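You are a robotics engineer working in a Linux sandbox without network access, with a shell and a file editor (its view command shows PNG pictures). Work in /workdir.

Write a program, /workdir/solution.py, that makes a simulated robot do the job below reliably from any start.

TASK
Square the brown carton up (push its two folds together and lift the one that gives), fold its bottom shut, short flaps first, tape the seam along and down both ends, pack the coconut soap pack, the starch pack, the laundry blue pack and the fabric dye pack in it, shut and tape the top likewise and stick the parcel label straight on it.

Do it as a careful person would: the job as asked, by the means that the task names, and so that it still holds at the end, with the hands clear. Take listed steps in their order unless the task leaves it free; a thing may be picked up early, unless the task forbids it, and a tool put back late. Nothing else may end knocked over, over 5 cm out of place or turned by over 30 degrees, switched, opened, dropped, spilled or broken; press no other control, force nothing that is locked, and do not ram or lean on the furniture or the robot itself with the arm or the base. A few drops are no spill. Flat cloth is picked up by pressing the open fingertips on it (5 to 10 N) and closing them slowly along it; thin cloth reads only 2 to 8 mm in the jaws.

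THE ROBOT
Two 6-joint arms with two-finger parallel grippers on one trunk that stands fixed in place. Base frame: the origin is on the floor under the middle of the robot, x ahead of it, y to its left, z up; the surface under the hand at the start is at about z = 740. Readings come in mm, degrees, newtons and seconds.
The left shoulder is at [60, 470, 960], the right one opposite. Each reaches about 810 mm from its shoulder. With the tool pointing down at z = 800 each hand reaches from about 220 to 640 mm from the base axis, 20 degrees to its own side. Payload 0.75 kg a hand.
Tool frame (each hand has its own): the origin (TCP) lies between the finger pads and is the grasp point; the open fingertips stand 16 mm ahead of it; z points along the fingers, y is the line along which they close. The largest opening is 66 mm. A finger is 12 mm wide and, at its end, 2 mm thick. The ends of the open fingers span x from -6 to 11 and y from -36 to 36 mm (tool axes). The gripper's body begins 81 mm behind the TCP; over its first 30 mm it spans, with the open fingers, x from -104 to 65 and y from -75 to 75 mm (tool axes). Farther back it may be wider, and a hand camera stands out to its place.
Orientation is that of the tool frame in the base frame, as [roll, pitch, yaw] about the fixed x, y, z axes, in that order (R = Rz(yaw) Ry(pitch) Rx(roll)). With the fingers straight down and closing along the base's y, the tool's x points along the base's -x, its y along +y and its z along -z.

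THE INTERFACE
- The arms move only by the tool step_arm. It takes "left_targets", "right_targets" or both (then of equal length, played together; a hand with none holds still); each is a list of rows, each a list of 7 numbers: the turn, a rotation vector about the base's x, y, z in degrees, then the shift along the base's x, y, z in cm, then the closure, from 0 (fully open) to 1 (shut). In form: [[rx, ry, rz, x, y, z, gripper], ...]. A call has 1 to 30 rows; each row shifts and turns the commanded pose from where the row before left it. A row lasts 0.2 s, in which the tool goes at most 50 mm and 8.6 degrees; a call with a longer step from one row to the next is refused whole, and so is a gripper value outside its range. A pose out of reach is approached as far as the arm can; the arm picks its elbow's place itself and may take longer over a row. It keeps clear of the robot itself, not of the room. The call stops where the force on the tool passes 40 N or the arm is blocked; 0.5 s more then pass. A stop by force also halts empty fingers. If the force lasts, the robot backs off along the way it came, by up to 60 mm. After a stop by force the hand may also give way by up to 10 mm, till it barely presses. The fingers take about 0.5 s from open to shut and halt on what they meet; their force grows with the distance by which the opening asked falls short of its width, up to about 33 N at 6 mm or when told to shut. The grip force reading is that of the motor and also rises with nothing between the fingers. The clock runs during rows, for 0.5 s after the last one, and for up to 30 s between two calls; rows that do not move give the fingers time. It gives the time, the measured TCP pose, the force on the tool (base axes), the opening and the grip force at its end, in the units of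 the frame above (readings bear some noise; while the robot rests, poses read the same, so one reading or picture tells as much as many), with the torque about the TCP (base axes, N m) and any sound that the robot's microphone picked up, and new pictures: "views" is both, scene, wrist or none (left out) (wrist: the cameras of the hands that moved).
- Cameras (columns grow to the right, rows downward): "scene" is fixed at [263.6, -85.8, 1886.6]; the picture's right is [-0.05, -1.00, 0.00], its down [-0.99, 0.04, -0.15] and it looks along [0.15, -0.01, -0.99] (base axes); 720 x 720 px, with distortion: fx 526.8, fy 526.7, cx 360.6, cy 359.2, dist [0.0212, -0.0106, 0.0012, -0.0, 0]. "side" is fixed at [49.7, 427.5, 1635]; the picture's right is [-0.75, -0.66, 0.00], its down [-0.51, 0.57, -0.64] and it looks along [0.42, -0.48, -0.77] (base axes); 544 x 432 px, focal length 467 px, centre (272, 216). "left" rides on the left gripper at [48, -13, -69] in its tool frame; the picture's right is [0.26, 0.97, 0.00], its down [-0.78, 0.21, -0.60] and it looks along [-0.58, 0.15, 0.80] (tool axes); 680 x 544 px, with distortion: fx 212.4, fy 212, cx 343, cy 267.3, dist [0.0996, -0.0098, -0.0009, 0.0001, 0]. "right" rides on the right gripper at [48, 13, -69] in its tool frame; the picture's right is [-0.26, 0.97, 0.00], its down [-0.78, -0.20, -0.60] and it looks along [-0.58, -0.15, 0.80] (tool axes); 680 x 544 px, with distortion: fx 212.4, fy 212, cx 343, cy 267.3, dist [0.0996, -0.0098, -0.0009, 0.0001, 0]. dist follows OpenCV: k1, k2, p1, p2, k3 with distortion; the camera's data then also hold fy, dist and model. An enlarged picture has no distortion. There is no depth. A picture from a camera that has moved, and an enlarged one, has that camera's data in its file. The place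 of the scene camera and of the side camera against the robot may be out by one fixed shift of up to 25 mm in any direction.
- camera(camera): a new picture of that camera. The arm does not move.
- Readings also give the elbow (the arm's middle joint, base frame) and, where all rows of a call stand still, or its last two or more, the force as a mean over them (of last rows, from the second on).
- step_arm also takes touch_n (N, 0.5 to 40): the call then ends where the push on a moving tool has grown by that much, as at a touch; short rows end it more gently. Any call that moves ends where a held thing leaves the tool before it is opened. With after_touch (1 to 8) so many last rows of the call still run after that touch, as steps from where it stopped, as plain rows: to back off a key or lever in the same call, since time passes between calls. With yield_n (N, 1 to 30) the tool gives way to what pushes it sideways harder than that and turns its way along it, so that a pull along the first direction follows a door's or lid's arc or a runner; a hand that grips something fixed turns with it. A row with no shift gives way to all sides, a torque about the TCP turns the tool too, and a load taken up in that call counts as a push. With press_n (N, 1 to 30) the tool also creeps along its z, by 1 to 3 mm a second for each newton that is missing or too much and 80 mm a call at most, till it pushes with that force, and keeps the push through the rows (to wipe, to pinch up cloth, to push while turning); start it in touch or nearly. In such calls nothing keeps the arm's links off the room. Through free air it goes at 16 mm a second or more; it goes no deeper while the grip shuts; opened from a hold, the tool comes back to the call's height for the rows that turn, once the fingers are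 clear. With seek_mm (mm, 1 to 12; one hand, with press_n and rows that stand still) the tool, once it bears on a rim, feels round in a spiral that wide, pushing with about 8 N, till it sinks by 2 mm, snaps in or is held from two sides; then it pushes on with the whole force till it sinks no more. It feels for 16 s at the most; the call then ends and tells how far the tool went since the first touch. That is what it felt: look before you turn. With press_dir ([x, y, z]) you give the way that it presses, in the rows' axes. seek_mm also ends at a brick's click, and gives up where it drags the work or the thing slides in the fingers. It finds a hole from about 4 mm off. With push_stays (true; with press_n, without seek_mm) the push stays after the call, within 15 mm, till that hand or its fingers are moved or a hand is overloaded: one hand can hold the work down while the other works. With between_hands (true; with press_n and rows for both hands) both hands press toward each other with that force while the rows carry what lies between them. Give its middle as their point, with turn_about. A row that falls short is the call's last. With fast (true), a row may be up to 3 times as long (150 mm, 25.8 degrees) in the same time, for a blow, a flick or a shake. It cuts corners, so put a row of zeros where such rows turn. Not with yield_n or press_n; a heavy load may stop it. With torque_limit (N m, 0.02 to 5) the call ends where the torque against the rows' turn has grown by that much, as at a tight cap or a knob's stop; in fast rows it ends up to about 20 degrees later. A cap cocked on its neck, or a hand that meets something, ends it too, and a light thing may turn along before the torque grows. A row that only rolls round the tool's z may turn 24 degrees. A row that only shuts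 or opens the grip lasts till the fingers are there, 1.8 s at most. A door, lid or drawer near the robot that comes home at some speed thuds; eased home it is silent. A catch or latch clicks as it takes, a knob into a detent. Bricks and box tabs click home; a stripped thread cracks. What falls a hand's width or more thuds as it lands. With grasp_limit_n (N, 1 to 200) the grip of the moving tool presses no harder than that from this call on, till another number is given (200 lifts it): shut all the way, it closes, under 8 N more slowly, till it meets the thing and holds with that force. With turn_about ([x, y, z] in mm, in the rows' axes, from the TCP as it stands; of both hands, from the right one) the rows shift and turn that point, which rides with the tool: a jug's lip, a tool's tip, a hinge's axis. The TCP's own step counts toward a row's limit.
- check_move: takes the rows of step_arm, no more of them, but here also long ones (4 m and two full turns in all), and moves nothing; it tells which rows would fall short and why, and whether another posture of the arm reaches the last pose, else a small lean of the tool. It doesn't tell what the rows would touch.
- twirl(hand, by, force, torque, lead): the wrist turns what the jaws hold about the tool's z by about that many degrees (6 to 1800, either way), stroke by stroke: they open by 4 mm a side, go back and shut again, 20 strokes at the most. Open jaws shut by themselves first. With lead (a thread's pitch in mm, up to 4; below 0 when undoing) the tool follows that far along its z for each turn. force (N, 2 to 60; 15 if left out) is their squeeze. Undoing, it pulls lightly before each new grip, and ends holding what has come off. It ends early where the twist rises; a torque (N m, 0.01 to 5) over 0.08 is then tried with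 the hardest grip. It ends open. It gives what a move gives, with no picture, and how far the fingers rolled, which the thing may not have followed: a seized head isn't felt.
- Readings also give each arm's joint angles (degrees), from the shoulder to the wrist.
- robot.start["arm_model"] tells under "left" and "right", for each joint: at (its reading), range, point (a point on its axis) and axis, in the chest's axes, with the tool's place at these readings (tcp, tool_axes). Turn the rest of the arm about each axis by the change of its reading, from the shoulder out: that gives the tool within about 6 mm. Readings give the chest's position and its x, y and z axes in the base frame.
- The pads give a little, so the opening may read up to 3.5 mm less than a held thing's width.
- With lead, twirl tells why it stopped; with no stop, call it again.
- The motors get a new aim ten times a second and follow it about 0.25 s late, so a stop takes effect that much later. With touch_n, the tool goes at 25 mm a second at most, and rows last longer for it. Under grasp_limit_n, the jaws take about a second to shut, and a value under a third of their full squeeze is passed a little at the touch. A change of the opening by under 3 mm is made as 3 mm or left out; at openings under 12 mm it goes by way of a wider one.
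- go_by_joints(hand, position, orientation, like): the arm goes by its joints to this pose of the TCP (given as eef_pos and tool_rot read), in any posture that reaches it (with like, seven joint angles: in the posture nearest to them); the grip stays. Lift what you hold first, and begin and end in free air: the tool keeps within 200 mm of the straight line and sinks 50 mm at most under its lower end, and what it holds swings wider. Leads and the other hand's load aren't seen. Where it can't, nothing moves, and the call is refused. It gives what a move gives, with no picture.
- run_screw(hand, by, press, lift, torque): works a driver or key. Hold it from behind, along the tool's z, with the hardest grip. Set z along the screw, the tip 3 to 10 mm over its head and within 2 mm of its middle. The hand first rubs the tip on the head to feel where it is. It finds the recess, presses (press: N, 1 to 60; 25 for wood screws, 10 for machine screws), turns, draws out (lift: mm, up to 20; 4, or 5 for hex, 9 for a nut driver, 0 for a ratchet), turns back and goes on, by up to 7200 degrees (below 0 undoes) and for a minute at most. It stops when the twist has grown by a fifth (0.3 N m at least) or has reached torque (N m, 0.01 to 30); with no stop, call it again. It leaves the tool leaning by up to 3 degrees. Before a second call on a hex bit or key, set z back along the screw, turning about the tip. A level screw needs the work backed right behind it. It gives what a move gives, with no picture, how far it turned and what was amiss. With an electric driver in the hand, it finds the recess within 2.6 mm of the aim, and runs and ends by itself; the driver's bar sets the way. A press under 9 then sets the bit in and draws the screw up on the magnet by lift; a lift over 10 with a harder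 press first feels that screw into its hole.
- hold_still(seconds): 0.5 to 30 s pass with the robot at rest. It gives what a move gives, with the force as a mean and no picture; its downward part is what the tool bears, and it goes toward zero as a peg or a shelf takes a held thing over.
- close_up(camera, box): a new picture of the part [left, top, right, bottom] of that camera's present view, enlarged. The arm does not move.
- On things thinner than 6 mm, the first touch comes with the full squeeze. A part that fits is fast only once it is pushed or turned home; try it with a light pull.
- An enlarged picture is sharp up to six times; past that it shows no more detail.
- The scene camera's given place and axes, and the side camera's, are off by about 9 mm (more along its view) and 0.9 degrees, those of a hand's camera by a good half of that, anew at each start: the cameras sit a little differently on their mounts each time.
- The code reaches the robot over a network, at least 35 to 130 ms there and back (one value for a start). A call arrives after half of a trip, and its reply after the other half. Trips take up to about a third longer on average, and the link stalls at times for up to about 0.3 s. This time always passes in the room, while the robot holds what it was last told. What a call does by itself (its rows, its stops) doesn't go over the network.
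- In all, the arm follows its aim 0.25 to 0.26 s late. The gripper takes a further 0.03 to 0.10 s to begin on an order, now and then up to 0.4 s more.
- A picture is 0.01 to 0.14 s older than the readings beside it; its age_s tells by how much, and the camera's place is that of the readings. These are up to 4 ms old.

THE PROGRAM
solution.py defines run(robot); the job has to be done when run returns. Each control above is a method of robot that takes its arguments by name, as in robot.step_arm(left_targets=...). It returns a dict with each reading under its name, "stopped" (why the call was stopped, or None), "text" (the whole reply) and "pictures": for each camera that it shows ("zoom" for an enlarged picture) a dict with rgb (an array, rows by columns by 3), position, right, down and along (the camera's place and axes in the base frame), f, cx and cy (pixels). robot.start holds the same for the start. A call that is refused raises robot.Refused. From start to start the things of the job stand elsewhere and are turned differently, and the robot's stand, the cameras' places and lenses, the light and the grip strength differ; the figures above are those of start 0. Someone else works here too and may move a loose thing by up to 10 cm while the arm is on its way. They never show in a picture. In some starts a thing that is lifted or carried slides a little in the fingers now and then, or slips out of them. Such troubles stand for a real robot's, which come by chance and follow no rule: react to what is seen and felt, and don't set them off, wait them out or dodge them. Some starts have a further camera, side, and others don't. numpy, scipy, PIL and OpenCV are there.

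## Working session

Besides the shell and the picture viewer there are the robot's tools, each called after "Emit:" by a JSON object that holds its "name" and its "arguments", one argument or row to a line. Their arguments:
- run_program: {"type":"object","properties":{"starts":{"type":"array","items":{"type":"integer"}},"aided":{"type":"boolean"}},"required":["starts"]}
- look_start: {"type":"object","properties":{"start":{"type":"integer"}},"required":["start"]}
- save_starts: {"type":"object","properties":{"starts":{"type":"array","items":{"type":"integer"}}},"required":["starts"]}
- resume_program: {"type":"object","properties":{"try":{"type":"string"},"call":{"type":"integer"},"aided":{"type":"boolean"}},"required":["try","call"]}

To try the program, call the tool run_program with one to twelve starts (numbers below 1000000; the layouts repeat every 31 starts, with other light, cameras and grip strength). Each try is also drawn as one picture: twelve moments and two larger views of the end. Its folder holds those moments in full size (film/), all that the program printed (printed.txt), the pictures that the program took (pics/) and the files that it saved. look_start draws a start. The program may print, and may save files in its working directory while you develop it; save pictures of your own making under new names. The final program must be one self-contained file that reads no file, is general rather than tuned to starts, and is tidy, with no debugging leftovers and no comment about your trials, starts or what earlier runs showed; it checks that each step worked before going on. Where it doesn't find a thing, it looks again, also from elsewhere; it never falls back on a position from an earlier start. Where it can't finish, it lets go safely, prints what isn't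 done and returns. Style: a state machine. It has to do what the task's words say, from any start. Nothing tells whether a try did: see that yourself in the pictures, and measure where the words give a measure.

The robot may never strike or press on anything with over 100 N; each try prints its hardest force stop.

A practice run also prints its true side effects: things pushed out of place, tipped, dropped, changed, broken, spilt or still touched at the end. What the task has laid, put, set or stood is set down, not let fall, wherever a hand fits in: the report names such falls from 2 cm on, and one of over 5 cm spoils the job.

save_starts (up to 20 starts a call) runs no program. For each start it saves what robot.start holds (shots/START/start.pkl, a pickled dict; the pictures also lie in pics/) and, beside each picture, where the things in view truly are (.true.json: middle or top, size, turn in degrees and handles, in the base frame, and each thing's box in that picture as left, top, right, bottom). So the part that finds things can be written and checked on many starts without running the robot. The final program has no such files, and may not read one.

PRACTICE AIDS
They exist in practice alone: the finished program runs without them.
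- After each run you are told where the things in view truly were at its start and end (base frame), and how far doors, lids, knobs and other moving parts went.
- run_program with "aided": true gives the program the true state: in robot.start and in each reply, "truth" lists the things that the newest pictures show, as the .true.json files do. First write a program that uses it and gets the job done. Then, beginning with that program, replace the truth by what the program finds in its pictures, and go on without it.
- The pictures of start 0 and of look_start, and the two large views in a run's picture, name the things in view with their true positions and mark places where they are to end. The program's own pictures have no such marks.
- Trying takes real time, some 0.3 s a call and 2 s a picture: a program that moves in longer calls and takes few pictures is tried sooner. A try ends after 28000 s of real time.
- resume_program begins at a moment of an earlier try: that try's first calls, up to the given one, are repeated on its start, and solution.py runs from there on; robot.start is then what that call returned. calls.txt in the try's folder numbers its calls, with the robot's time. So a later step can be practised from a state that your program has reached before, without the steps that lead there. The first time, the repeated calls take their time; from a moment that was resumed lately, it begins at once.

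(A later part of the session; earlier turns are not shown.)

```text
truly, parts that move: brown carton back bottom flap turns from 90 (shut) to 0 (open) degrees: 0 at the start, -7 to 90.8 on the way, 90 at the end; brown carton back wall turns from 90 (shut) to 0 (open) degrees: 178 at the start, 45 to 178 on the way, 89.5 at the end; brown carton front bottom flap turns from 90 (shut) to 0 (open) degrees: 0 at the start, -1.5 to 90.8 on the way, 90 at the end; brown carton left bottom flap turns from 90 (shut) to 0 (open) degrees: 0 at the start, 0 to 165.4 on the way, 89.7 at the end; brown carton left wall turns from 90 (shut) to 0 (open) degrees: 2 at the start, 2 to 135 on the way, 90.5 at the end; brown carton back top flap turns from 90 (shut) to 0 (open) degrees: 0 at the start, -75.5 to 90.6 on the way, 90.3 at the end; brown carton front top flap turns from 90 (shut) to 0 (open) degrees: 0 at the start, -66.9 to 90.6 on the way, 90.3 at the end; brown carton left top flap turns from 90 (shut) to 0 (open) degrees: 0 at the start, 0 to 136.7 on the way, 90 at the end
The parcel is packed, taped and labelled.

start 139: the program ran to its end; ended at 926 s after 476 calls; force stops 0; side effects: none; picture: runs/085_start139/film.png
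truly, at the start (base frame, mm): brown carton middle [446.0, -10.0, 742.0], turned -90.0 degrees; coconut soap pack middle [427.0, 347.0, 762.0], turned -34.0 degrees; brown carton inside top [401.0, -10.0, 818.0], turned -90.0 degrees; starch pack middle [377.0, 274.0, 761.0], turned -34.0 degrees; laundry blue pack middle [533.0, 274.0, 759.0], turned -34.0 degrees; fabric dye pack middle [483.0, 201.0, 758.0], turned -34.0 degrees; parcel label middle [420.0, -522.0, 815.0], turned -90.0 degrees; brown carton back bottom flap middle [357.0, -160.0, 751.0], turned to 0.0 degrees (shut 90.0, open 0.0); brown carton front bottom flap middle [357.0, -10.0, 742.0], turned to 0.0 degrees (shut 90.0, open 0.0); brown carton left bottom flap middle [361.0, 25.0, 748.0], turned to 0.0 degrees (shut 90.0, open 0.0); brown carton back wall middle [446.0, -160.0, 751.0], turned to 178.0 degrees (shut 90.0, open 0.0); brown carton left wall middle [446.0, 25.0, 748.0], turned to 2.0 degrees (shut 90.0, open 0.0); goods tray middle [455.0, 274.0, 745.0], turned -124.0 degrees; brown carton left top flap middle [531.0, 25.0, 748.0], turned to 0.0 degrees (shut 90.0, open 0.0); brown carton back top flap middle [535.0, -160.0, 751.0], turned to 0.0 degrees (shut 90.0, open 0.0); brown carton front top flap middle [535.0, -10.0, 742.0], turned to 0.0 degrees (shut 90.0, open 0.0)
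truly, at the end (base frame, mm): brown carton middle [336.0, -79.0, 792.0], turned 155.0 degrees; brown carton inside top [368.0, -10.0, 748.0], turned 155.0 degrees; laundry blue pack middle [314.0, -22.0, 762.0], turned -27.0 degrees; fabric dye pack middle [342.0, 41.0, 761.0], turned -25.0 degrees; parcel label middle [378.0, 17.0, 845.0], turned -114.0 degrees; blue tape gun middle [457.0, -369.0, 769.0], turned -2.0 degrees; label feeder middle [447.0, -522.0, 777.0], turned -90.0 degrees; brown carton front top flap middle [352.0, -45.0, 843.0], turned to 90.3 degrees (shut 90.0, open 0.0); goods tray middle [455.0, 274.0, 745.0], turned -124.0 degrees; brown carton back top flap middle [386.0, 25.0, 843.0], turned to 90.3 degrees (shut 90.0, open 0.0); brown carton right top flap middle [302.0, 21.0, 839.0], turned to 90.0 degrees (shut 90.0, open 0.0); brown carton left top flap middle [436.0, -41.0, 839.0], turned to 90.0 degrees (shut 90.0, open 0.0); brown carton back wall middle [403.0, 59.0, 792.0], turned to 89.4 degrees (shut 90.0, open 0.0); brown carton left wall middle [470.0, -58.0, 792.0], turned to 90.6 degrees (shut 90.0, open 0.0); brown carton right wall middle [268.0, 38.0, 792.0], turned to 90.6 degrees (shut 90.0, open 0.0)
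truly, parts that move: brown carton back bottom flap turns from 90 (shut) to 0 (open) degrees: 0 at the start, -7.2 to 91 on the way, 90 at the end; brown carton front bottom flap turns from 90 (shut) to 0 (open) degrees: 0 at the start, -1.5 to 90.9 on the way, 90 at the end; brown carton left bottom flap turns from 90 (shut) to 0 (open) degrees: 0 at the start, 0 to 164.8 on the way, 89.7 at the end; brown carton back wall turns from 90 (shut) to 0 (open) degrees: 178 at the start, 45 to 178 on the way, 89.4 at the end; brown carton left wall turns from 90 (shut) to 0 (open) degrees: 2 at the start, 2 to 135 on the way, 90.6 at the end; brown carton left top flap turns from 90 (shut) to 0 (open) degrees: 0 at the start, 0 to 136.7 on the way, 90 at the end; brown carton back top flap turns from 90 (shut) to 0 (open) degrees: 0 at the start, -77.1 to 90.5 on the way, 90.3 at the end; brown carton front top flap turns from 90 (shut) to 0 (open) degrees: 0 at the start, -65.3 to 90.5 on the way, 90.3 at the end
The parcel is packed, taped and labelled.

start 140: the program ran to its end; ended at 608 s after 292 calls; force stops 0; side effects: none; picture: runs/085_start140/film.png
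truly, at the start (base frame, mm): brown carton middle [407.0, -42.0, 742.0], turned -92.0 degrees; coconut soap pack middle [549.0, 207.0, 762.0], turned 127.0 degrees; brown carton inside top [362.0, -40.0, 818.0], turned -92.0 degrees; starch pack middle [619.0, 260.0, 761.0], turned 127.0 degrees; laundry blue pack middle [472.0, 309.0, 759.0], turned 127.0 degrees; fabric dye pack middle [542.0, 362.0, 758.0], turned 127.0 degrees; parcel label middle [371.0, -566.0, 815.0], turned -100.0 degrees; brown carton back bottom flap middle [313.0, -188.0, 751.0], turned to 0.0 degrees (shut 90.0, open 0.0); brown carton front bottom flap middle [318.0, -38.0, 742.0], turned to 0.0 degrees (shut 90.0, open 0.0); brown carton back wall middle [401.0, -191.0, 751.0], turned to 178.0 degrees (shut 90.0, open 0.0); brown carton left bottom flap middle [323.0, -3.0, 748.0], turned to 0.0 degrees (shut 90.0, open 0.0); brown carton left wall middle [408.0, -6.0, 748.0], turned to 2.0 degrees (shut 90.0, open 0.0); brown carton back top flap middle [490.0, -195.0, 751.0], turned to 0.0 degrees (shut 90.0, open 0.0); brown carton front top flap middle [495.0, -45.0, 742.0], turned to 0.0 degrees (shut 90.0, open 0.0); brown carton left top flap middle [493.0, -9.0, 748.0], turned to 0.0 degrees (shut 90.0, open 0.0); goods tray middle [545.0, 285.0, 745.0], turned 37.0 degrees
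truly, at the end (base frame, mm): brown carton middle [340.0, -84.0, 866.0], turned -32.0 degrees; coconut soap pack middle [549.0, 207.0, 762.0], turned 127.0 degrees; brown carton inside top [381.0, -18.0, 911.0], turned -32.0 degrees; starch pack middle [619.0, 260.0, 761.0], turned 127.0 degrees; laundry blue pack middle [472.0, 309.0, 759.0], turned 127.0 degrees; fabric dye pack middle [542.0, 362.0, 758.0], turned 127.0 degrees; parcel label middle [371.0, -566.0, 815.0], turned -100.0 degrees; blue tape gun middle [447.0, -407.0, 769.0], turned -7.0 degrees; label feeder middle [396.0, -571.0, 777.0], turned -100.0 degrees; brown carton back bottom flap middle [398.0, 17.0, 917.0], turned to 90.1 degrees (shut 90.0, open 0.0); brown carton left bottom flap middle [317.0, 23.0, 909.0], turned to 96.9 degrees (shut 90.0, open 0.0); brown carton front bottom flap middle [361.0, -51.0, 917.0], turned to 90.3 degrees (shut 90.0, open 0.0); brown carton back wall middle [418.0, 49.0, 866.0], turned to 88.4 degrees (shut 90.0, open 0.0); brown carton right bottom flap middle [441.0, -57.0, 911.0], turned to 93.2 degrees (shut 90.0, open 0.0); brown carton left wall middle [284.0, 42.0, 866.0], turned to 91.6 degrees (shut 90.0, open 0.0); brown carton right wall middle [474.0, -76.0, 866.0], turned to 91.6 degrees (shut 90.0, open 0.0)
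truly, parts that move: brown carton back bottom flap turns from 90 (shut) to 0 (open) degrees: 0 at the start, -8.1 to 90.7 on the way, 90.1 at the end; brown carton front bottom flap turns from 90 (shut) to 0 (open) degrees: 0 at the start, -1.5 to 90.7 on the way, 90.3 at the end; brown carton back wall turns from 90 (shut) to 0 (open) degrees: 178 at the start, 45 to 178 on the way, 88.4 at the end; brown carton left bottom flap turns from 90 (shut) to 0 (open) degrees: 0 at the start, 0 to 164.3 on the way, 96.9 at the end; brown carton left wall turns from 90 (shut) to 0 (open) degrees: 2 at the start, 2 to 135 on the way, 91.6 at the end; brown carton back top flap turns from 90 (shut) to 0 (open) degrees: 0 at the start, -1.8 to 0.8 on the way, 0.2 at the end; brown carton front top flap turns from 90 (shut) to 0 (open) degrees: 0 at the start, 0 to 3.4 on the way, 0.8 at the end; brown carton left top flap turns from 90 (shut) to 0 (open) degrees: 0 at the start, 0 to 0 on the way, -0 at the end
check_turn: the carton did not turn over.
check_turn: the carton did not turn over.
check_turn: the carton did not turn over.
check_turn: the carton did not turn over.
Not done: pack the coconut soap pack; pack the starch pack; pack the laundry blue pack; pack the fabric dye pack; fold the top shut; tape the top; stick the label on.

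start 141: the program ran to its end; ended at 979 s after 502 calls; force stops 0; side effects: none; picture: runs/085_start141/film.png
truly, at the start (base frame, mm): brown carton middle [414.0, -10.0, 742.0], turned -83.0 degrees; coconut soap pack middle [464.0, 207.0, 762.0], turned 127.0 degrees; brown carton inside top [370.0, -16.0, 818.0], turned -83.0 degrees; starch pack middle [534.0, 260.0, 761.0], turned 127.0 degrees; laundry blue pack middle [387.0, 309.0, 759.0], turned 127.0 degrees; fabric dye pack middle [457.0, 362.0, 758.0], turned 127.0 degrees; parcel label middle [448.0, -511.0, 815.0], turned -88.0 degrees; goods tray middle [461.0, 284.0, 745.0], turned 37.0 degrees; brown carton front bottom flap middle [326.0, -21.0, 742.0], turned to 0.0 degrees (shut 90.0, open 0.0); brown carton back bottom flap middle [343.0, -170.0, 751.0], turned to 0.0 degrees (shut 90.0, open 0.0); brown carton left bottom flap middle [326.0, 15.0, 748.0], turned to 0.0 degrees (shut 90.0, open 0.0); brown carton left wall middle [410.0, 24.0, 748.0], turned to 2.0 degrees (shut 90.0, open 0.0); brown carton left top flap middle [494.0, 34.0, 748.0], turned to 0.0 degrees (shut 90.0, open 0.0); brown carton back wall middle [431.0, -159.0, 751.0], turned to 178.0 degrees (shut 90.0, open 0.0); brown carton front top flap middle [502.0, 0.0, 742.0], turned to 0.0 degrees (shut 90.0, open 0.0); brown carton back top flap middle [520.0, -149.0, 751.0], turned to 0.0 degrees (shut 90.0, open 0.0)
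truly, at the end (base frame, mm): brown carton middle [335.0, -82.0, 792.0], turned 155.0 degrees; coconut soap pack middle [398.0, -72.0, 765.0], turned 159.0 degrees; brown carton inside top [367.0, -13.0, 748.0], turned 155.0 degrees; starch pack middle [428.0, -5.0, 764.0], turned 156.0 degrees; laundry blue pack middle [311.0, -18.0, 762.0], turned 153.0 degrees; fabric dye pack middle [341.0, 42.0, 761.0], turned 154.0 degrees; parcel label middle [376.0, 17.0, 845.0], turned -113.0 degrees; blue tape gun middle [437.0, -353.0, 769.0], turned -7.0 degrees; label feeder middle [474.0, -510.0, 777.0], turned -88.0 degrees; brown carton front top flap middle [351.0, -47.0, 843.0], turned to 90.4 degrees (shut 90.0, open 0.0); goods tray middle [461.0, 284.0, 745.0], turned 37.0 degrees; brown carton back top flap middle [385.0, 22.0, 843.0], turned to 90.4 degrees (shut 90.0, open 0.0); brown carton left top flap middle [435.0, -43.0, 838.0], turned to 91.1 degrees (shut 90.0, open 0.0); brown carton right top flap middle [301.0, 18.0, 838.0], turned to 91.3 degrees (shut 90.0, open 0.0); brown carton back wall middle [401.0, 57.0, 792.0], turned to 89.5 degrees (shut 90.0, open 0.0); brown carton left wall middle [469.0, -60.0, 792.0], turned to 90.5 degrees (shut 90.0, open 0.0)
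truly, parts that move: brown carton front bottom flap turns from 90 (shut) to 0 (open) degrees: 0 at the start, -1.5 to 90.9 on the way, 90 at the end; brown carton back bottom flap turns from 90 (shut) to 0 (open) degrees: 0 at the start, -6.8 to 90.8 on the way, 90 at the end; brown carton left bottom flap turns from 90 (shut) to 0 (open) degrees: 0 at the start, 0 to 165 on the way, 89.7 at the end; brown carton left wall turns from 90 (shut) to 0 (open) degrees: 2 at the start, 2 to 135 on the way, 90.5 at the end; brown carton left top flap turns from 90 (shut) to 0 (open) degrees: 0 at the start, 0 to 136.7 on the way, 91.1 at the end; brown carton back wall turns from 90 (shut) to 0 (open) degrees: 178 at the start, 45 to 178 on the way, 89.5 at the end; brown carton front top flap turns from 90 (shut) to 0 (open) degrees: 0 at the start, -65.1 to 90.7 on the way, 90.4 at the end; brown carton back top flap turns from 90 (shut) to 0 (open) degrees: 0 at the start, -75.9 to 90.6 on the way, 90.4 at the end
The parcel is packed, taped and labelled.

start 142: the program ran to its end; ended at 953 s after 501 calls; force stops 0; side effects: none; picture: runs/085_start142/film.png
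truly, at the start (base frame, mm): brown carton middle [467.0, 72.0, 742.0], turned -87.0 degrees; coconut soap pack middle [669.0, 437.0, 762.0], turned -105.0 degrees; brown carton inside top [422.0, 70.0, 818.0], turned -87.0 degrees; starch pack middle [584.0, 459.0, 761.0], turned -105.0 degrees; laundry blue pack middle [637.0, 313.0, 759.0], turned -105.0 degrees; fabric dye pack middle [552.0, 335.0, 758.0], turned -105.0 degrees; parcel label middle [532.0, -427.0, 815.0], turned -95.0 degrees; brown carton back bottom flap middle [385.0, -82.0, 751.0], turned to 0.0 degrees (shut 90.0, open 0.0); brown carton back wall middle [474.0, -78.0, 751.0], turned to 178.0 degrees (shut 90.0, open 0.0); brown carton front bottom flap middle [378.0, 68.0, 742.0], turned to 0.0 degrees (shut 90.0, open 0.0); brown carton left bottom flap middle [380.0, 103.0, 748.0], turned to 0.0 degrees (shut 90.0, open 0.0); blue tape gun middle [473.0, -254.0, 769.0], turned 1.0 degrees; brown carton left wall middle [465.0, 107.0, 748.0], turned to 2.0 degrees (shut 90.0, open 0.0); brown carton back top flap middle [563.0, -74.0, 751.0], turned to 0.0 degrees (shut 90.0, open 0.0); brown carton left top flap middle [550.0, 111.0, 748.0], turned to 0.0 degrees (shut 90.0, open 0.0); brown carton front top flap middle [555.0, 76.0, 742.0], turned to 0.0 degrees (shut 90.0, open 0.0)
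truly, at the end (base frame, mm): brown carton middle [341.0, -79.0, 792.0], turned 151.0 degrees; coconut soap pack middle [410.0, -69.0, 765.0], turned 153.0 degrees; brown carton inside top [378.0, -12.0, 748.0], turned 151.0 degrees; starch pack middle [440.0, -6.0, 764.0], turned 153.0 degrees; laundry blue pack middle [321.0, -15.0, 762.0], turned -28.0 degrees; fabric dye pack middle [357.0, 43.0, 761.0], turned 151.0 degrees; parcel label middle [388.0, 22.0, 845.0], turned -120.0 degrees; blue tape gun middle [476.0, -253.0, 769.0], turned 1.0 degrees; label feeder middle [558.0, -429.0, 777.0], turned -95.0 degrees; brown carton front top flap middle [360.0, -45.0, 843.0], turned to 90.3 degrees (shut 90.0, open 0.0); brown carton back top flap middle [397.0, 22.0, 843.0], turned to 90.3 degrees (shut 90.0, open 0.0); brown carton right top flap middle [314.0, 23.0, 839.0], turned to 90.2 degrees (shut 90.0, open 0.0); brown carton left top flap middle [443.0, -47.0, 839.0], turned to 90.0 degrees (shut 90.0, open 0.0); brown carton back wall middle [416.0, 56.0, 792.0], turned to 89.8 degrees (shut 90.0, open 0.0); brown carton right wall middle [280.0, 42.0, 792.0], turned to 90.2 degrees (shut 90.0, open 0.0); brown carton left wall middle [477.0, -65.0, 792.0], turned to 90.2 degrees (shut 90.0, open 0.0)
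truly, parts that move: brown carton back bottom flap turns from 90 (shut) to 0 (open) degrees: 0 at the start, -7.9 to 90.7 on the way, 90 at the end; brown carton back wall turns from 90 (shut) to 0 (open) degrees: 178 at the start, 45 to 178 on the way, 89.8 at the end; brown carton front bottom flap turns from 90 (shut) to 0 (open) degrees: 0 at the start, -1.5 to 90.9 on the way, 90 at the end; brown carton left bottom flap turns from 90 (shut) to 0 (open) degrees: 0 at the start, 0 to 153.4 on the way, 89.7 at the end; brown carton left wall turns from 90 (shut) to 0 (open) degrees: 2 at the start, 2 to 135 on the way, 90.2 at the end; brown carton back top flap turns from 90 (shut) to 0 (open) degrees: 0 at the start, -74.1 to 90.6 on the way, 90.3 at the end; brown carton left top flap turns from 90 (shut) to 0 (open) degrees: 0 at the start, 0 to 136.7 on the way, 90 at the end; brown carton front top flap turns from 90 (shut) to 0 (open) degrees: 0 at the start, -65.1 to 90.6 on the way, 90.3 at the end
The parcel is packed, taped and labelled.

start 143: the program ran to its end; ended at 941 s after 487 calls; force stops 0; side effects: none; picture: runs/085_start143/film.png
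truly, at the start (base frame, mm): brown carton middle [427.0, -65.0, 742.0], turned -98.0 degrees; coconut soap pack middle [559.0, 328.0, 762.0], turned -69.0 degrees; brown carton inside top [382.0, -59.0, 818.0], turned -98.0 degrees; starch pack middle [477.0, 296.0, 761.0], turned -69.0 degrees; laundry blue pack middle [605.0, 208.0, 759.0], turned -69.0 degrees; fabric dye pack middle [523.0, 176.0, 758.0], turned -69.0 degrees; parcel label middle [484.0, -558.0, 815.0], turned -89.0 degrees; brown carton back wall middle [405.0, -213.0, 751.0], turned to 178.0 degrees (shut 90.0, open 0.0); brown carton back bottom flap middle [317.0, -200.0, 751.0], turned to 0.0 degrees (shut 90.0, open 0.0); brown carton back top flap middle [493.0, -226.0, 751.0], turned to 0.0 degrees (shut 90.0, open 0.0); brown carton front bottom flap middle [339.0, -52.0, 742.0], turned to 0.0 degrees (shut 90.0, open 0.0); brown carton left wall middle [432.0, -30.0, 748.0], turned to 2.0 degrees (shut 90.0, open 0.0); brown carton left bottom flap middle [348.0, -18.0, 748.0], turned to 0.0 degrees (shut 90.0, open 0.0); brown carton front top flap middle [514.0, -78.0, 742.0], turned to 0.0 degrees (shut 90.0, open 0.0); blue tape gun middle [431.0, -407.0, 769.0], turned -3.0 degrees; brown carton left top flap middle [516.0, -43.0, 748.0], turned to 0.0 degrees (shut 90.0, open 0.0)
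truly, at the end (base frame, mm): brown carton middle [336.0, -90.0, 792.0], turned 154.0 degrees; coconut soap pack middle [403.0, -80.0, 765.0], turned -23.0 degrees; brown carton inside top [369.0, -21.0, 748.0], turned 154.0 degrees; starch pack middle [432.0, -15.0, 764.0], turned -24.0 degrees; laundry blue pack middle [318.0, -30.0, 762.0], turned 155.0 degrees; fabric dye pack middle [340.0, 31.0, 761.0], turned -26.0 degrees; parcel label middle [381.0, 7.0, 845.0], turned -116.0 degrees; blue tape gun middle [437.0, -410.0, 769.0], turned -6.0 degrees; label feeder middle [510.0, -558.0, 777.0], turned -90.0 degrees; brown carton front top flap middle [352.0, -56.0, 843.0], turned to 90.3 degrees (shut 90.0, open 0.0); brown carton back top flap middle [387.0, 13.0, 843.0], turned to 90.3 degrees (shut 90.0, open 0.0); brown carton left top flap middle [436.0, -53.0, 839.0], turned to 90.0 degrees (shut 90.0, open 0.0); brown carton right top flap middle [303.0, 11.0, 839.0], turned to 90.1 degrees (shut 90.0, open 0.0); brown carton back wall middle [404.0, 48.0, 792.0], turned to 89.5 degrees (shut 90.0, open 0.0); goods tray middle [541.0, 252.0, 745.0], turned -159.0 degrees; brown carton left wall middle [471.0, -70.0, 792.0], turned to 90.5 degrees (shut 90.0, open 0.0)
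truly, parts that move: brown carton back wall turns from 90 (shut) to 0 (open) degrees: 178 at the start, 45 to 178 on the way, 89.5 at the end; brown carton back bottom flap turns from 90 (shut) to 0 (open) degrees: 0 at the start, -6.9 to 90.7 on the way, 90 at the end; brown carton back top flap turns from 90 (shut) to 0 (open) degrees: 0 at the start, -78.2 to 90.6 on the way, 90.3 at the end; brown carton front bottom flap turns from 90 (shut) to 0 (open) degrees: 0 at the start, -1.5 to 90.8 on the way, 90 at the end; brown carton left wall turns from 90 (shut) to 0 (open) degrees: 2 at the start, 2 to 135 on the way, 90.5 at the end; brown carton left bottom flap turns from 90 (shut) to 0 (open) degrees: 0 at the start, 0 to 163.2 on the way, 89.7 at the end; brown carton front top flap turns from 90 (shut) to 0 (open) degrees: 0 at the start, -66.5 to 90.6 on the way, 90.3 at the end; brown carton left top flap turns from 90 (shut) to 0 (open) degrees: 0 at the start, 0 to 136.7 on the way, 90 at the end
The parcel is packed, taped and labelled.

start 144: the program ran to its end; ended at 1016 s after 524 calls; force stops 0; side effects: none; picture: runs/085_start144/film.png
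truly, at the start (base frame, mm): brown carton middle [425.0, 113.0, 742.0], turned -79.0 degrees; coconut soap pack middle [602.0, 461.0, 762.0], turned -113.0 degrees; brown carton inside top [381.0, 104.0, 818.0], turned -79.0 degrees; starch pack middle [521.0, 495.0, 761.0], turned -113.0 degrees; laundry blue pack middle [553.0, 343.0, 759.0], turned -113.0 degrees; fabric dye pack middle [472.0, 377.0, 758.0], turned -113.0 degrees; parcel label middle [427.0, -404.0, 815.0], turned -76.0 degrees; brown carton back bottom flap middle [366.0, -51.0, 751.0], turned to 0.0 degrees (shut 90.0, open 0.0); brown carton left bottom flap middle [335.0, 131.0, 748.0], turned to 0.0 degrees (shut 90.0, open 0.0); brown carton left wall middle [419.0, 147.0, 748.0], turned to 2.0 degrees (shut 90.0, open 0.0); brown carton front bottom flap middle [338.0, 96.0, 742.0], turned to 0.0 degrees (shut 90.0, open 0.0); goods tray middle [537.0, 419.0, 745.0], turned 157.0 degrees; brown carton back wall middle [453.0, -35.0, 751.0], turned to 178.0 degrees (shut 90.0, open 0.0); brown carton left top flap middle [502.0, 163.0, 748.0], turned to 0.0 degrees (shut 90.0, open 0.0); brown carton front top flap middle [513.0, 129.0, 742.0], turned to 0.0 degrees (shut 90.0, open 0.0); blue tape gun middle [446.0, -202.0, 769.0], turned -6.0 degrees
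truly, at the end (base frame, mm): brown carton middle [327.0, -77.0, 792.0], turned 153.0 degrees; coconut soap pack middle [393.0, -70.0, 765.0], turned 156.0 degrees; brown carton inside top [362.0, -8.0, 748.0], turned 153.0 degrees; starch pack middle [424.0, -1.0, 764.0], turned 154.0 degrees; laundry blue pack middle [308.0, -14.0, 762.0], turned 153.0 degrees; fabric dye pack middle [338.0, 46.0, 761.0], turned 153.0 degrees; parcel label middle [373.0, 19.0, 845.0], turned -115.0 degrees; label feeder middle [452.0, -398.0, 777.0], turned -76.0 degrees; blue tape gun middle [453.0, -208.0, 769.0], turned -6.0 degrees; brown carton back top flap middle [381.0, 26.0, 843.0], turned to 90.3 degrees (shut 90.0, open 0.0); brown carton front top flap middle [345.0, -43.0, 843.0], turned to 90.3 degrees (shut 90.0, open 0.0); brown carton right top flap middle [297.0, 25.0, 839.0], turned to 90.3 degrees (shut 90.0, open 0.0); brown carton left top flap middle [429.0, -42.0, 839.0], turned to 90.1 degrees (shut 90.0, open 0.0); brown carton back wall middle [398.0, 60.0, 792.0], turned to 89.6 degrees (shut 90.0, open 0.0); brown carton right wall middle [263.0, 42.0, 792.0], turned to 90.4 degrees (shut 90.0, open 0.0); brown carton left wall middle [463.0, -59.0, 792.0], turned to 90.4 degrees (shut 90.0, open 0.0)
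truly, parts that move: brown carton back bottom flap turns from 90 (shut) to 0 (open) degrees: 0 at the start, -8.2 to 90.8 on the way, 90 at the end; brown carton left bottom flap turns from 90 (shut) to 0 (open) degrees: 0 at the start, 0 to 162.6 on the way, 89.7 at the end; brown carton left wall turns from 90 (shut) to 0 (open) degrees: 2 at the start, 2 to 135 on the way, 90.4 at the end; brown carton front bottom flap turns from 90 (shut) to 0 (open) degrees: 0 at the start, -1.5 to 90.8 on the way, 90 at the end; brown carton back wall turns from 90 (shut) to 0 (open) degrees: 178 at the start, 45 to 178 on the way, 89.6 at the end; brown carton left top flap turns from 90 (shut) to 0 (open) degrees: 0 at the start, 0 to 136.7 on the way, 90.1 at the end; brown carton front top flap turns from 90 (shut) to 0 (open) degrees: 0 at the start, -64 to 90.6 on the way, 90.3 at the end; brown carton back top flap turns from 90 (shut) to 0 (open) degrees: 0 at the start, -75.1 to 90.7 on the way, 90.3 at the end
square: the carton did not stay square.
The parcel is packed, taped and labelled.

start 145: the program ran to its end; ended at 953 s after 480 calls; force stops 0; side effects: none; picture: runs/085_start145/film.png
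truly, at the start (base frame, mm): brown carton middle [418.0, -16.0, 742.0], turned -96.0 degrees; coconut soap pack middle [416.0, 207.0, 762.0], turned 127.0 degrees; brown carton inside top [374.0, -11.0, 818.0], turned -96.0 degrees; starch pack middle [486.0, 260.0, 761.0], turned 127.0 degrees; laundry blue pack middle [339.0, 310.0, 759.0], turned 127.0 degrees; fabric dye pack middle [410.0, 362.0, 758.0], turned 127.0 degrees; parcel label middle [396.0, -535.0, 815.0], turned -100.0 degrees; brown carton back bottom flap middle [314.0, -156.0, 751.0], turned to 0.0 degrees (shut 90.0, open 0.0); brown carton front bottom flap middle [330.0, -7.0, 742.0], turned to 0.0 degrees (shut 90.0, open 0.0); brown carton left bottom flap middle [338.0, 28.0, 748.0], turned to 0.0 degrees (shut 90.0, open 0.0); goods tray middle [413.0, 285.0, 745.0], turned 37.0 degrees; brown carton back wall middle [402.0, -165.0, 751.0], turned to 178.0 degrees (shut 90.0, open 0.0); brown carton left wall middle [422.0, 19.0, 748.0], turned to 2.0 degrees (shut 90.0, open 0.0); brown carton back top flap middle [491.0, -175.0, 751.0], turned to 0.0 degrees (shut 90.0, open 0.0); brown carton left top flap middle [507.0, 10.0, 748.0], turned to 0.0 degrees (shut 90.0, open 0.0); brown carton front top flap middle [507.0, -26.0, 742.0], turned to 0.0 degrees (shut 90.0, open 0.0)
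truly, at the end (base frame, mm): brown carton middle [336.0, -84.0, 792.0], turned 152.0 degrees; coconut soap pack middle [403.0, -77.0, 765.0], turned 157.0 degrees; brown carton inside top [372.0, -16.0, 748.0], turned 152.0 degrees; starch pack middle [432.0, -11.0, 764.0], turned 154.0 degrees; laundry blue pack middle [320.0, -21.0, 762.0], turned 152.0 degrees; fabric dye pack middle [345.0, 38.0, 761.0], turned 153.0 degrees; parcel label middle [379.0, 14.0, 845.0], turned -117.0 degrees; blue tape gun middle [457.0, -348.0, 769.0], turned -4.0 degrees; label feeder middle [422.0, -539.0, 777.0], turned -100.0 degrees; brown carton front top flap middle [354.0, -50.0, 843.0], turned to 90.3 degrees (shut 90.0, open 0.0); goods tray middle [413.0, 285.0, 745.0], turned 37.0 degrees; brown carton back top flap middle [391.0, 18.0, 843.0], turned to 90.3 degrees (shut 90.0, open 0.0); brown carton right top flap middle [307.0, 18.0, 839.0], turned to 90.0 degrees (shut 90.0, open 0.0); brown carton left top flap middle [438.0, -50.0, 839.0], turned to 90.0 degrees (shut 90.0, open 0.0); brown carton back wall middle [409.0, 52.0, 792.0], turned to 89.7 degrees (shut 90.0, open 0.0); brown carton left wall middle [471.0, -69.0, 792.0], turned to 90.3 degrees (shut 90.0, open 0.0)
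truly, parts that move: brown carton back bottom flap turns from 90 (shut) to 0 (open) degrees: 0 at the start, -7.9 to 90.8 on the way, 90 at the end; brown carton front bottom flap turns from 90 (shut) to 0 (open) degrees: 0 at the start, -1.5 to 90.7 on the way, 90 at the end; brown carton left bottom flap turns from 90 (shut) to 0 (open) degrees: 0 at the start, 0 to 162.6 on the way, 89.7 at the end; brown carton back wall turns from 90 (shut) to 0 (open) degrees: 178 at the start, 45 to 178 on the way, 89.7 at the end; brown carton left wall turns from 90 (shut) to 0 (open) degrees: 2 at the start, 2 to 135 on the way, 90.3 at the end; brown carton back top flap turns from 90 (shut) to 0 (open) degrees: 0 at the start, -78.6 to 90.7 on the way, 90.3 at the end; brown carton left top flap turns from 90 (shut) to 0 (open) degrees: 0 at the start, 0 to 136.7 on the way, 90 at the end; brown carton front top flap turns from 90 (shut) to 0 (open) degrees: 0 at the start, -65.6 to 90.6 on the way, 90.3 at the end
The parcel is packed, taped and labelled.

start 146: the program ran to its end; ended at 958 s after 488 calls; force stops 0; side effects: none; picture: runs/085_start146/film.png
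truly, at the start (base frame, mm): brown carton middle [395.0, 77.0, 742.0], turned -95.0 degrees; coconut soap pack middle [444.0, 336.0, 762.0], turned 103.0 degrees; brown carton inside top [350.0, 81.0, 818.0], turned -95.0 degrees; starch pack middle [529.0, 357.0, 761.0], turned 103.0 degrees; laundry blue pack middle [414.0, 461.0, 759.0], turned 103.0 degrees; fabric dye pack middle [500.0, 481.0, 758.0], turned 103.0 degrees; parcel label middle [354.0, -454.0, 815.0], turned -69.0 degrees; brown carton back bottom flap middle [293.0, -65.0, 751.0], turned to 0.0 degrees (shut 90.0, open 0.0); brown carton front bottom flap middle [306.0, 85.0, 742.0], turned to 0.0 degrees (shut 90.0, open 0.0); brown carton back wall middle [382.0, -72.0, 751.0], turned to 178.0 degrees (shut 90.0, open 0.0); goods tray middle [472.0, 409.0, 745.0], turned 13.0 degrees; brown carton left bottom flap middle [313.0, 119.0, 748.0], turned to 0.0 degrees (shut 90.0, open 0.0); brown carton left wall middle [398.0, 112.0, 748.0], turned to 2.0 degrees (shut 90.0, open 0.0); brown carton back top flap middle [470.0, -80.0, 751.0], turned to 0.0 degrees (shut 90.0, open 0.0); brown carton front top flap middle [483.0, 69.0, 742.0], turned to 0.0 degrees (shut 90.0, open 0.0); brown carton left top flap middle [482.0, 104.0, 748.0], turned to 0.0 degrees (shut 90.0, open 0.0)
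truly, at the end (base frame, mm): brown carton middle [336.0, -84.0, 792.0], turned 153.0 degrees; coconut soap pack middle [407.0, -77.0, 765.0], turned 158.0 degrees; brown carton inside top [370.0, -16.0, 748.0], turned 153.0 degrees; starch pack middle [435.0, -11.0, 764.0], turned 155.0 degrees; laundry blue pack middle [320.0, -21.0, 762.0], turned 153.0 degrees; fabric dye pack middle [349.0, 39.0, 761.0], turned 153.0 degrees; parcel label middle [384.0, 15.0, 845.0], turned -119.0 degrees; label feeder middle [378.0, -445.0, 777.0], turned -69.0 degrees; blue tape gun middle [471.0, -274.0, 769.0], turned -2.0 degrees; brown carton back top flap middle [389.0, 18.0, 843.0], turned to 90.3 degrees (shut 90.0, open 0.0); brown carton front top flap middle [353.0, -50.0, 843.0], turned to 90.3 degrees (shut 90.0, open 0.0); brown carton right top flap middle [305.0, 17.0, 839.0], turned to 90.0 degrees (shut 90.0, open 0.0); brown carton back wall middle [406.0, 52.0, 792.0], turned to 89.5 degrees (shut 90.0, open 0.0); brown carton left top flap middle [437.0, -49.0, 839.0], turned to 90.0 degrees (shut 90.0, open 0.0); goods tray middle [472.0, 409.0, 745.0], turned 13.0 degrees; brown carton right wall middle [271.0, 35.0, 792.0], turned to 90.5 degrees (shut 90.0, open 0.0)
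truly, parts that move: brown carton back bottom flap turns from 90 (shut) to 0 (open) degrees: 0 at the start, -7.1 to 90.8 on the way, 90 at the end; brown carton front bottom flap turns from 90 (shut) to 0 (open) degrees: 0 at the start, -1.5 to 90.8 on the way, 90 at the end; brown carton back wall turns from 90 (shut) to 0 (open) degrees: 178 at the start, 45 to 178 on the way, 89.5 at the end; brown carton left bottom flap turns from 90 (shut) to 0 (open) degrees: 0 at the start, 0 to 163 on the way, 89.7 at the end; brown carton left wall turns from 90 (shut) to 0 (open) degrees: 2 at the start, 2 to 135 on the way, 90.5 at the end; brown carton back top flap turns from 90 (shut) to 0 (open) degrees: 0 at the start, -75.5 to 90.6 on the way, 90.3 at the end; brown carton front top flap turns from 90 (shut) to 0 (open) degrees: 0 at the start, -66 to 90.5 on the way, 90.3 at the end; brown carton left top flap turns from 90 (shut) to 0 (open) degrees: 0 at the start, 0 to 136.7 on the way, 90 at the end
The parcel is packed, taped and labelled.

start 147: the program ran to its end; ended at 983 s after 513 calls; force stops 0; side effects: none; picture: runs/085_start147/film.png
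truly, at the start (base frame, mm): brown carton middle [425.0, 93.0, 742.0], turned -76.0 degrees; coconut soap pack middle [617.0, 305.0, 762.0], turned 167.0 degrees; brown carton inside top [382.0, 82.0, 818.0], turned -76.0 degrees; starch pack middle [636.0, 391.0, 761.0], turned 167.0 degrees; laundry blue pack middle [492.0, 333.0, 759.0], turned 167.0 degrees; fabric dye pack middle [511.0, 419.0, 758.0], turned 167.0 degrees; parcel label middle [485.0, -436.0, 815.0], turned -87.0 degrees; brown carton back bottom flap middle [376.0, -74.0, 751.0], turned to 0.0 degrees (shut 90.0, open 0.0); brown carton front bottom flap middle [339.0, 71.0, 742.0], turned to 0.0 degrees (shut 90.0, open 0.0); brown carton left bottom flap middle [334.0, 106.0, 748.0], turned to 0.0 degrees (shut 90.0, open 0.0); goods tray middle [564.0, 362.0, 745.0], turned 77.0 degrees; brown carton back wall middle [462.0, -52.0, 751.0], turned to 178.0 degrees (shut 90.0, open 0.0); brown carton left wall middle [416.0, 127.0, 748.0], turned to 2.0 degrees (shut 90.0, open 0.0); blue tape gun middle [431.0, -240.0, 769.0], turned 3.0 degrees; brown carton left top flap middle [499.0, 148.0, 748.0], turned to 0.0 degrees (shut 90.0, open 0.0); brown carton back top flap middle [548.0, -30.0, 751.0], turned to 0.0 degrees (shut 90.0, open 0.0)
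truly, at the end (base frame, mm): brown carton middle [331.0, -77.0, 792.0], turned 153.0 degrees; coconut soap pack middle [399.0, -71.0, 765.0], turned 158.0 degrees; brown carton inside top [365.0, -9.0, 748.0], turned 153.0 degrees; starch pack middle [429.0, -3.0, 764.0], turned 154.0 degrees; laundry blue pack middle [307.0, -20.0, 762.0], turned 150.0 degrees; fabric dye pack middle [335.0, 45.0, 761.0], turned 154.0 degrees; parcel label middle [380.0, 17.0, 845.0], turned -117.0 degrees; label feeder middle [511.0, -435.0, 777.0], turned -87.0 degrees; blue tape gun middle [432.0, -241.0, 769.0], turned 3.0 degrees; brown carton back top flap middle [383.0, 25.0, 843.0], turned to 90.3 degrees (shut 90.0, open 0.0); brown carton front top flap middle [348.0, -43.0, 843.0], turned to 90.3 degrees (shut 90.0, open 0.0); brown carton right top flap middle [300.0, 24.0, 839.0], turned to 90.0 degrees (shut 90.0, open 0.0); brown carton left top flap middle [431.0, -42.0, 839.0], turned to 90.0 degrees (shut 90.0, open 0.0); brown carton back wall middle [401.0, 59.0, 792.0], turned to 89.7 degrees (shut 90.0, open 0.0); brown carton right wall middle [266.0, 41.0, 792.0], turned to 90.3 degrees (shut 90.0, open 0.0); brown carton left wall middle [465.0, -59.0, 792.0], turned to 90.3 degrees (shut 90.0, open 0.0)
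truly, parts that move: brown carton back bottom flap turns from 90 (shut) to 0 (open) degrees: 0 at the start, -7.3 to 91 on the way, 90 at the end; brown carton front bottom flap turns from 90 (shut) to 0 (open) degrees: 0 at the start, -1.2 to 91 on the way, 90 at the end; brown carton left bottom flap turns from 90 (shut) to 0 (open) degrees: 0 at the start, 0 to 163.9 on the way, 89.7 at the end; brown carton back wall turns from 90 (shut) to 0 (open) degrees: 178 at the start, 45 to 178 on the way, 89.7 at the end; brown carton left wall turns from 90 (shut) to 0 (open) degrees: 2 at the start, 2 to 135 on the way, 90.3 at the end; brown carton left top flap turns from 90 (shut) to 0 (open) degrees: 0 at the start, 0 to 136.7 on the way, 90 at the end; brown carton back top flap turns from 90 (shut) to 0 (open) degrees: 0 at the start, -77.7 to 90.9 on the way, 90.3 at the end; brown carton front top flap turns from 90 (shut) to 0 (open) degrees: 0 at the start, -66 to 90.8 on the way, 90.3 at the end
The parcel is packed, taped and labelled.
```

```bash
cd /workdir; cat src/*.py | cmp - solution.py && cmp solution.py runs/085_start147/solution.py && echo "solution = tidy build = run 085"; cat dev/judge.py; ls runs/085_start140 runs/085_start140/film; ls runs/085_start140/pics | tail -40 | tr '\n' ' '
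```

```text
solution = tidy build = run 085
"""judge.py run starts...: per seam check of a tidy run: scene zoom, far end, near end; then the last zoom -> v/a.png"""
import sys,glob,os,json,numpy as np
from PIL import Image,ImageDraw
run,starts=sys.argv[1],sys.argv[2:]; S=190; rows=[]
def aim(f):
    im=Image.open(f).convert('RGB'); j=json.load(open(f[:-3]+'json'))
    a=np.array(im,float); g=(a/255)**.65*255; im=Image.fromarray(g.astype('u1'))
    r=np.array(j['right']); d=np.array(j['down']); ang=np.degrees(np.arctan2(r[2],-d[2]))
    c=(340,200); im=im.rotate(ang,Image.BICUBIC,center=c); return im.crop((c[0]-135,c[1]-135,c[0]+135,c[1]+135))
for s in starts:
    P={int(os.path.basename(f)[:3]):f for f in glob.glob(f'runs/{run}_start{s}/pics/*.png') if not os.path.basename(f).startswith('000')}
    kind=lambda n:P.get(n,'').split('_')[-1][:-4]; row=[]
    for n in sorted(P):
        if kind(n)=='left' and kind(n+1)=='right' and kind(n-1)!='zoom':
            z=max(k for k in P if k<n and kind(k)=='zoom'); row+=[(Image.open(P[z]),z),(aim(P[n]),n),(aim(P[n+1]),n+1)]
    z=max(k for k in P if kind(k)=='zoom'); im=Image.open(P[z]); w=im.width; row.append((im.crop((w*.25,w*.25,w*.75,w*.75)),z)); rows.append((s,row))
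W=Image.new('RGB',(S*max(len(r) for _,r in rows),S*len(rows)))
for i,(s,row) in enumerate(rows):
    for j,(im,n) in enumerate(row):
        im=im.convert('RGB').resize((S,S),Image.LANCZOS); ImageDraw.Draw(im).text((2,1),f'{s}:{n}',fill=(255,255,0)); W.paste(im,(j*S,i*S))
W.save('v/a.png')
runs/085_start140:
calls.txt
film
film.png
pics
printed.txt
solution.py

runs/085_start140/film:
00_0s.png
01_24s.png
02_56s.png
03_85s.png
04_112s.png
05_150s.png
06_199s.png
07_260s.png
08_327s.png
09_403s.png
10_503s.png
11_608s.png
283_zoom.json 283_zoom.png 284_left.json 284_left.png 286_right.json 286_right.png 288_zoom.json 288_zoom.png 289_left.json 289_left.png 290_right.json 290_right.png 305_zoom.json 305_zoom.png 306_left.json 306_left.png 307_right.json 307_right.png 309_left.json 309_left.png 311_zoom.json 311_zoom.png 312_left.json 312_left.png 313_right.json 313_right.png 316_zoom.json 316_zoom.png 317_left.json 317_left.png 318_right.json 318_right.png 330_zoom.json 330_zoom.png 331_left.json 331_left.png 332_right.json 332_right.png 334_left.json 334_left.png 
```

View /workdir/runs/085_start140/film.png

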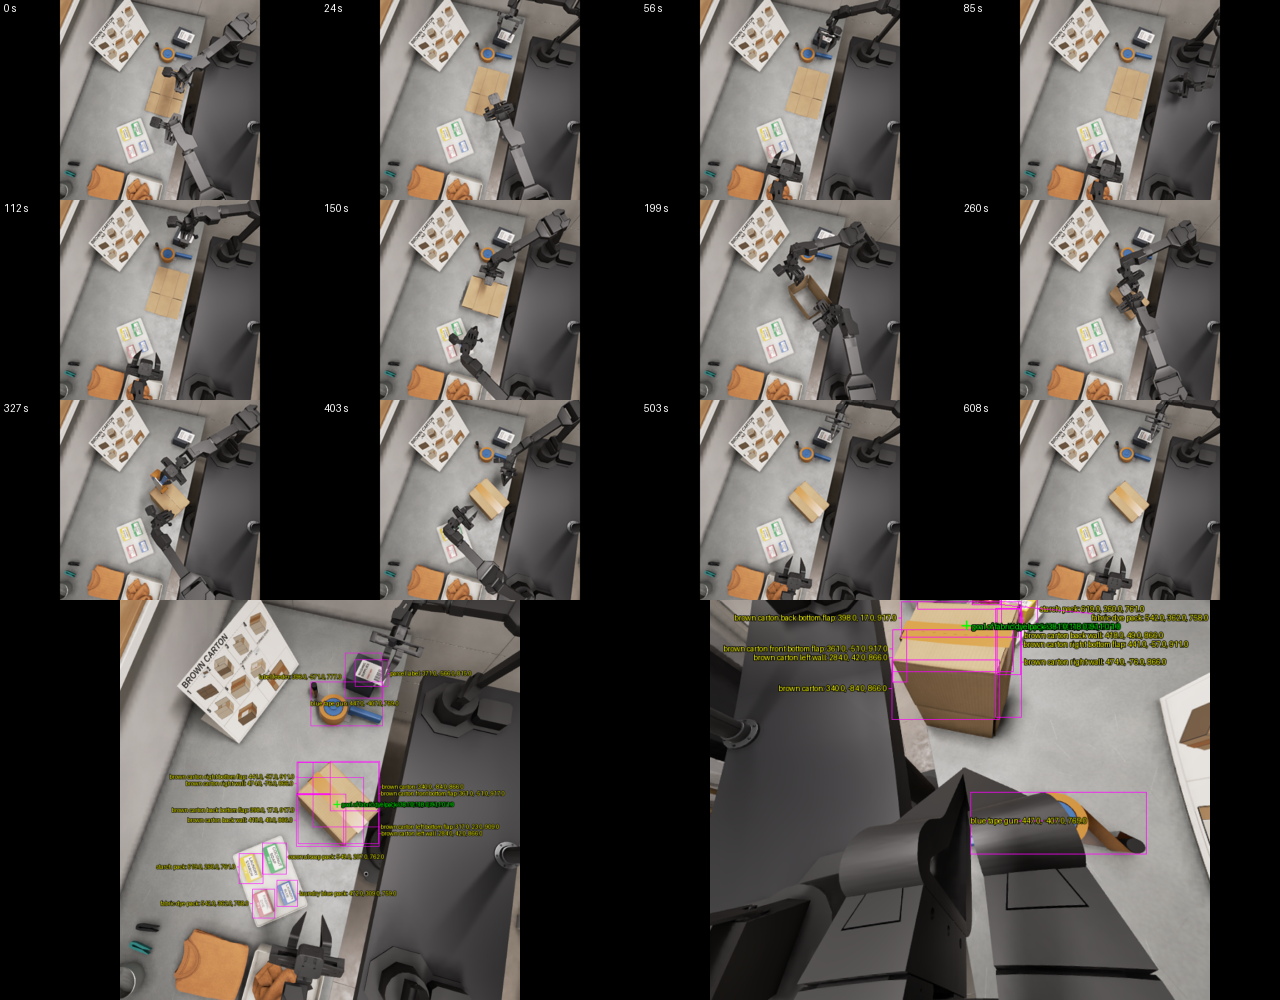

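```bash
cd /workdir && python3 dev/judge.py 085 136 137 138 139 141 142 && cp v/a.png v/j1.png && python3 dev/judge.py 085 143 144 145 146 147 && cp v/a.png v/j2.png; sed -n 205,232p runs/085_start140/calls.txt | cut -c1-220
```

```text
205 410.8 s step_arm
206 417.5 s step_arm
207 420.3 s step_arm
208 422.1 s step_arm
209 425.7 s hold_still
210 428.3 s step_arm
211 431.7 s step_arm
212 434.1 s step_arm
213 436.9 s step_arm
214 437.0 s close_up
215 437.1 s camera
216 437.2 s camera
217 444.0 s step_arm
218 444.1 s camera
219 450.7 s step_arm
220 450.8 s close_up
221 450.9 s camera
222 451.0 s camera
223 456.6 s step_arm
224 456.7 s close_up
225 456.8 s camera
226 456.9 s camera
227 459.5 s step_arm
228 460.3 s step_arm
229 462.7 s step_arm
230 469.5 s step_arm
231 472.3 s step_arm
232 474.2 s step_arm
```

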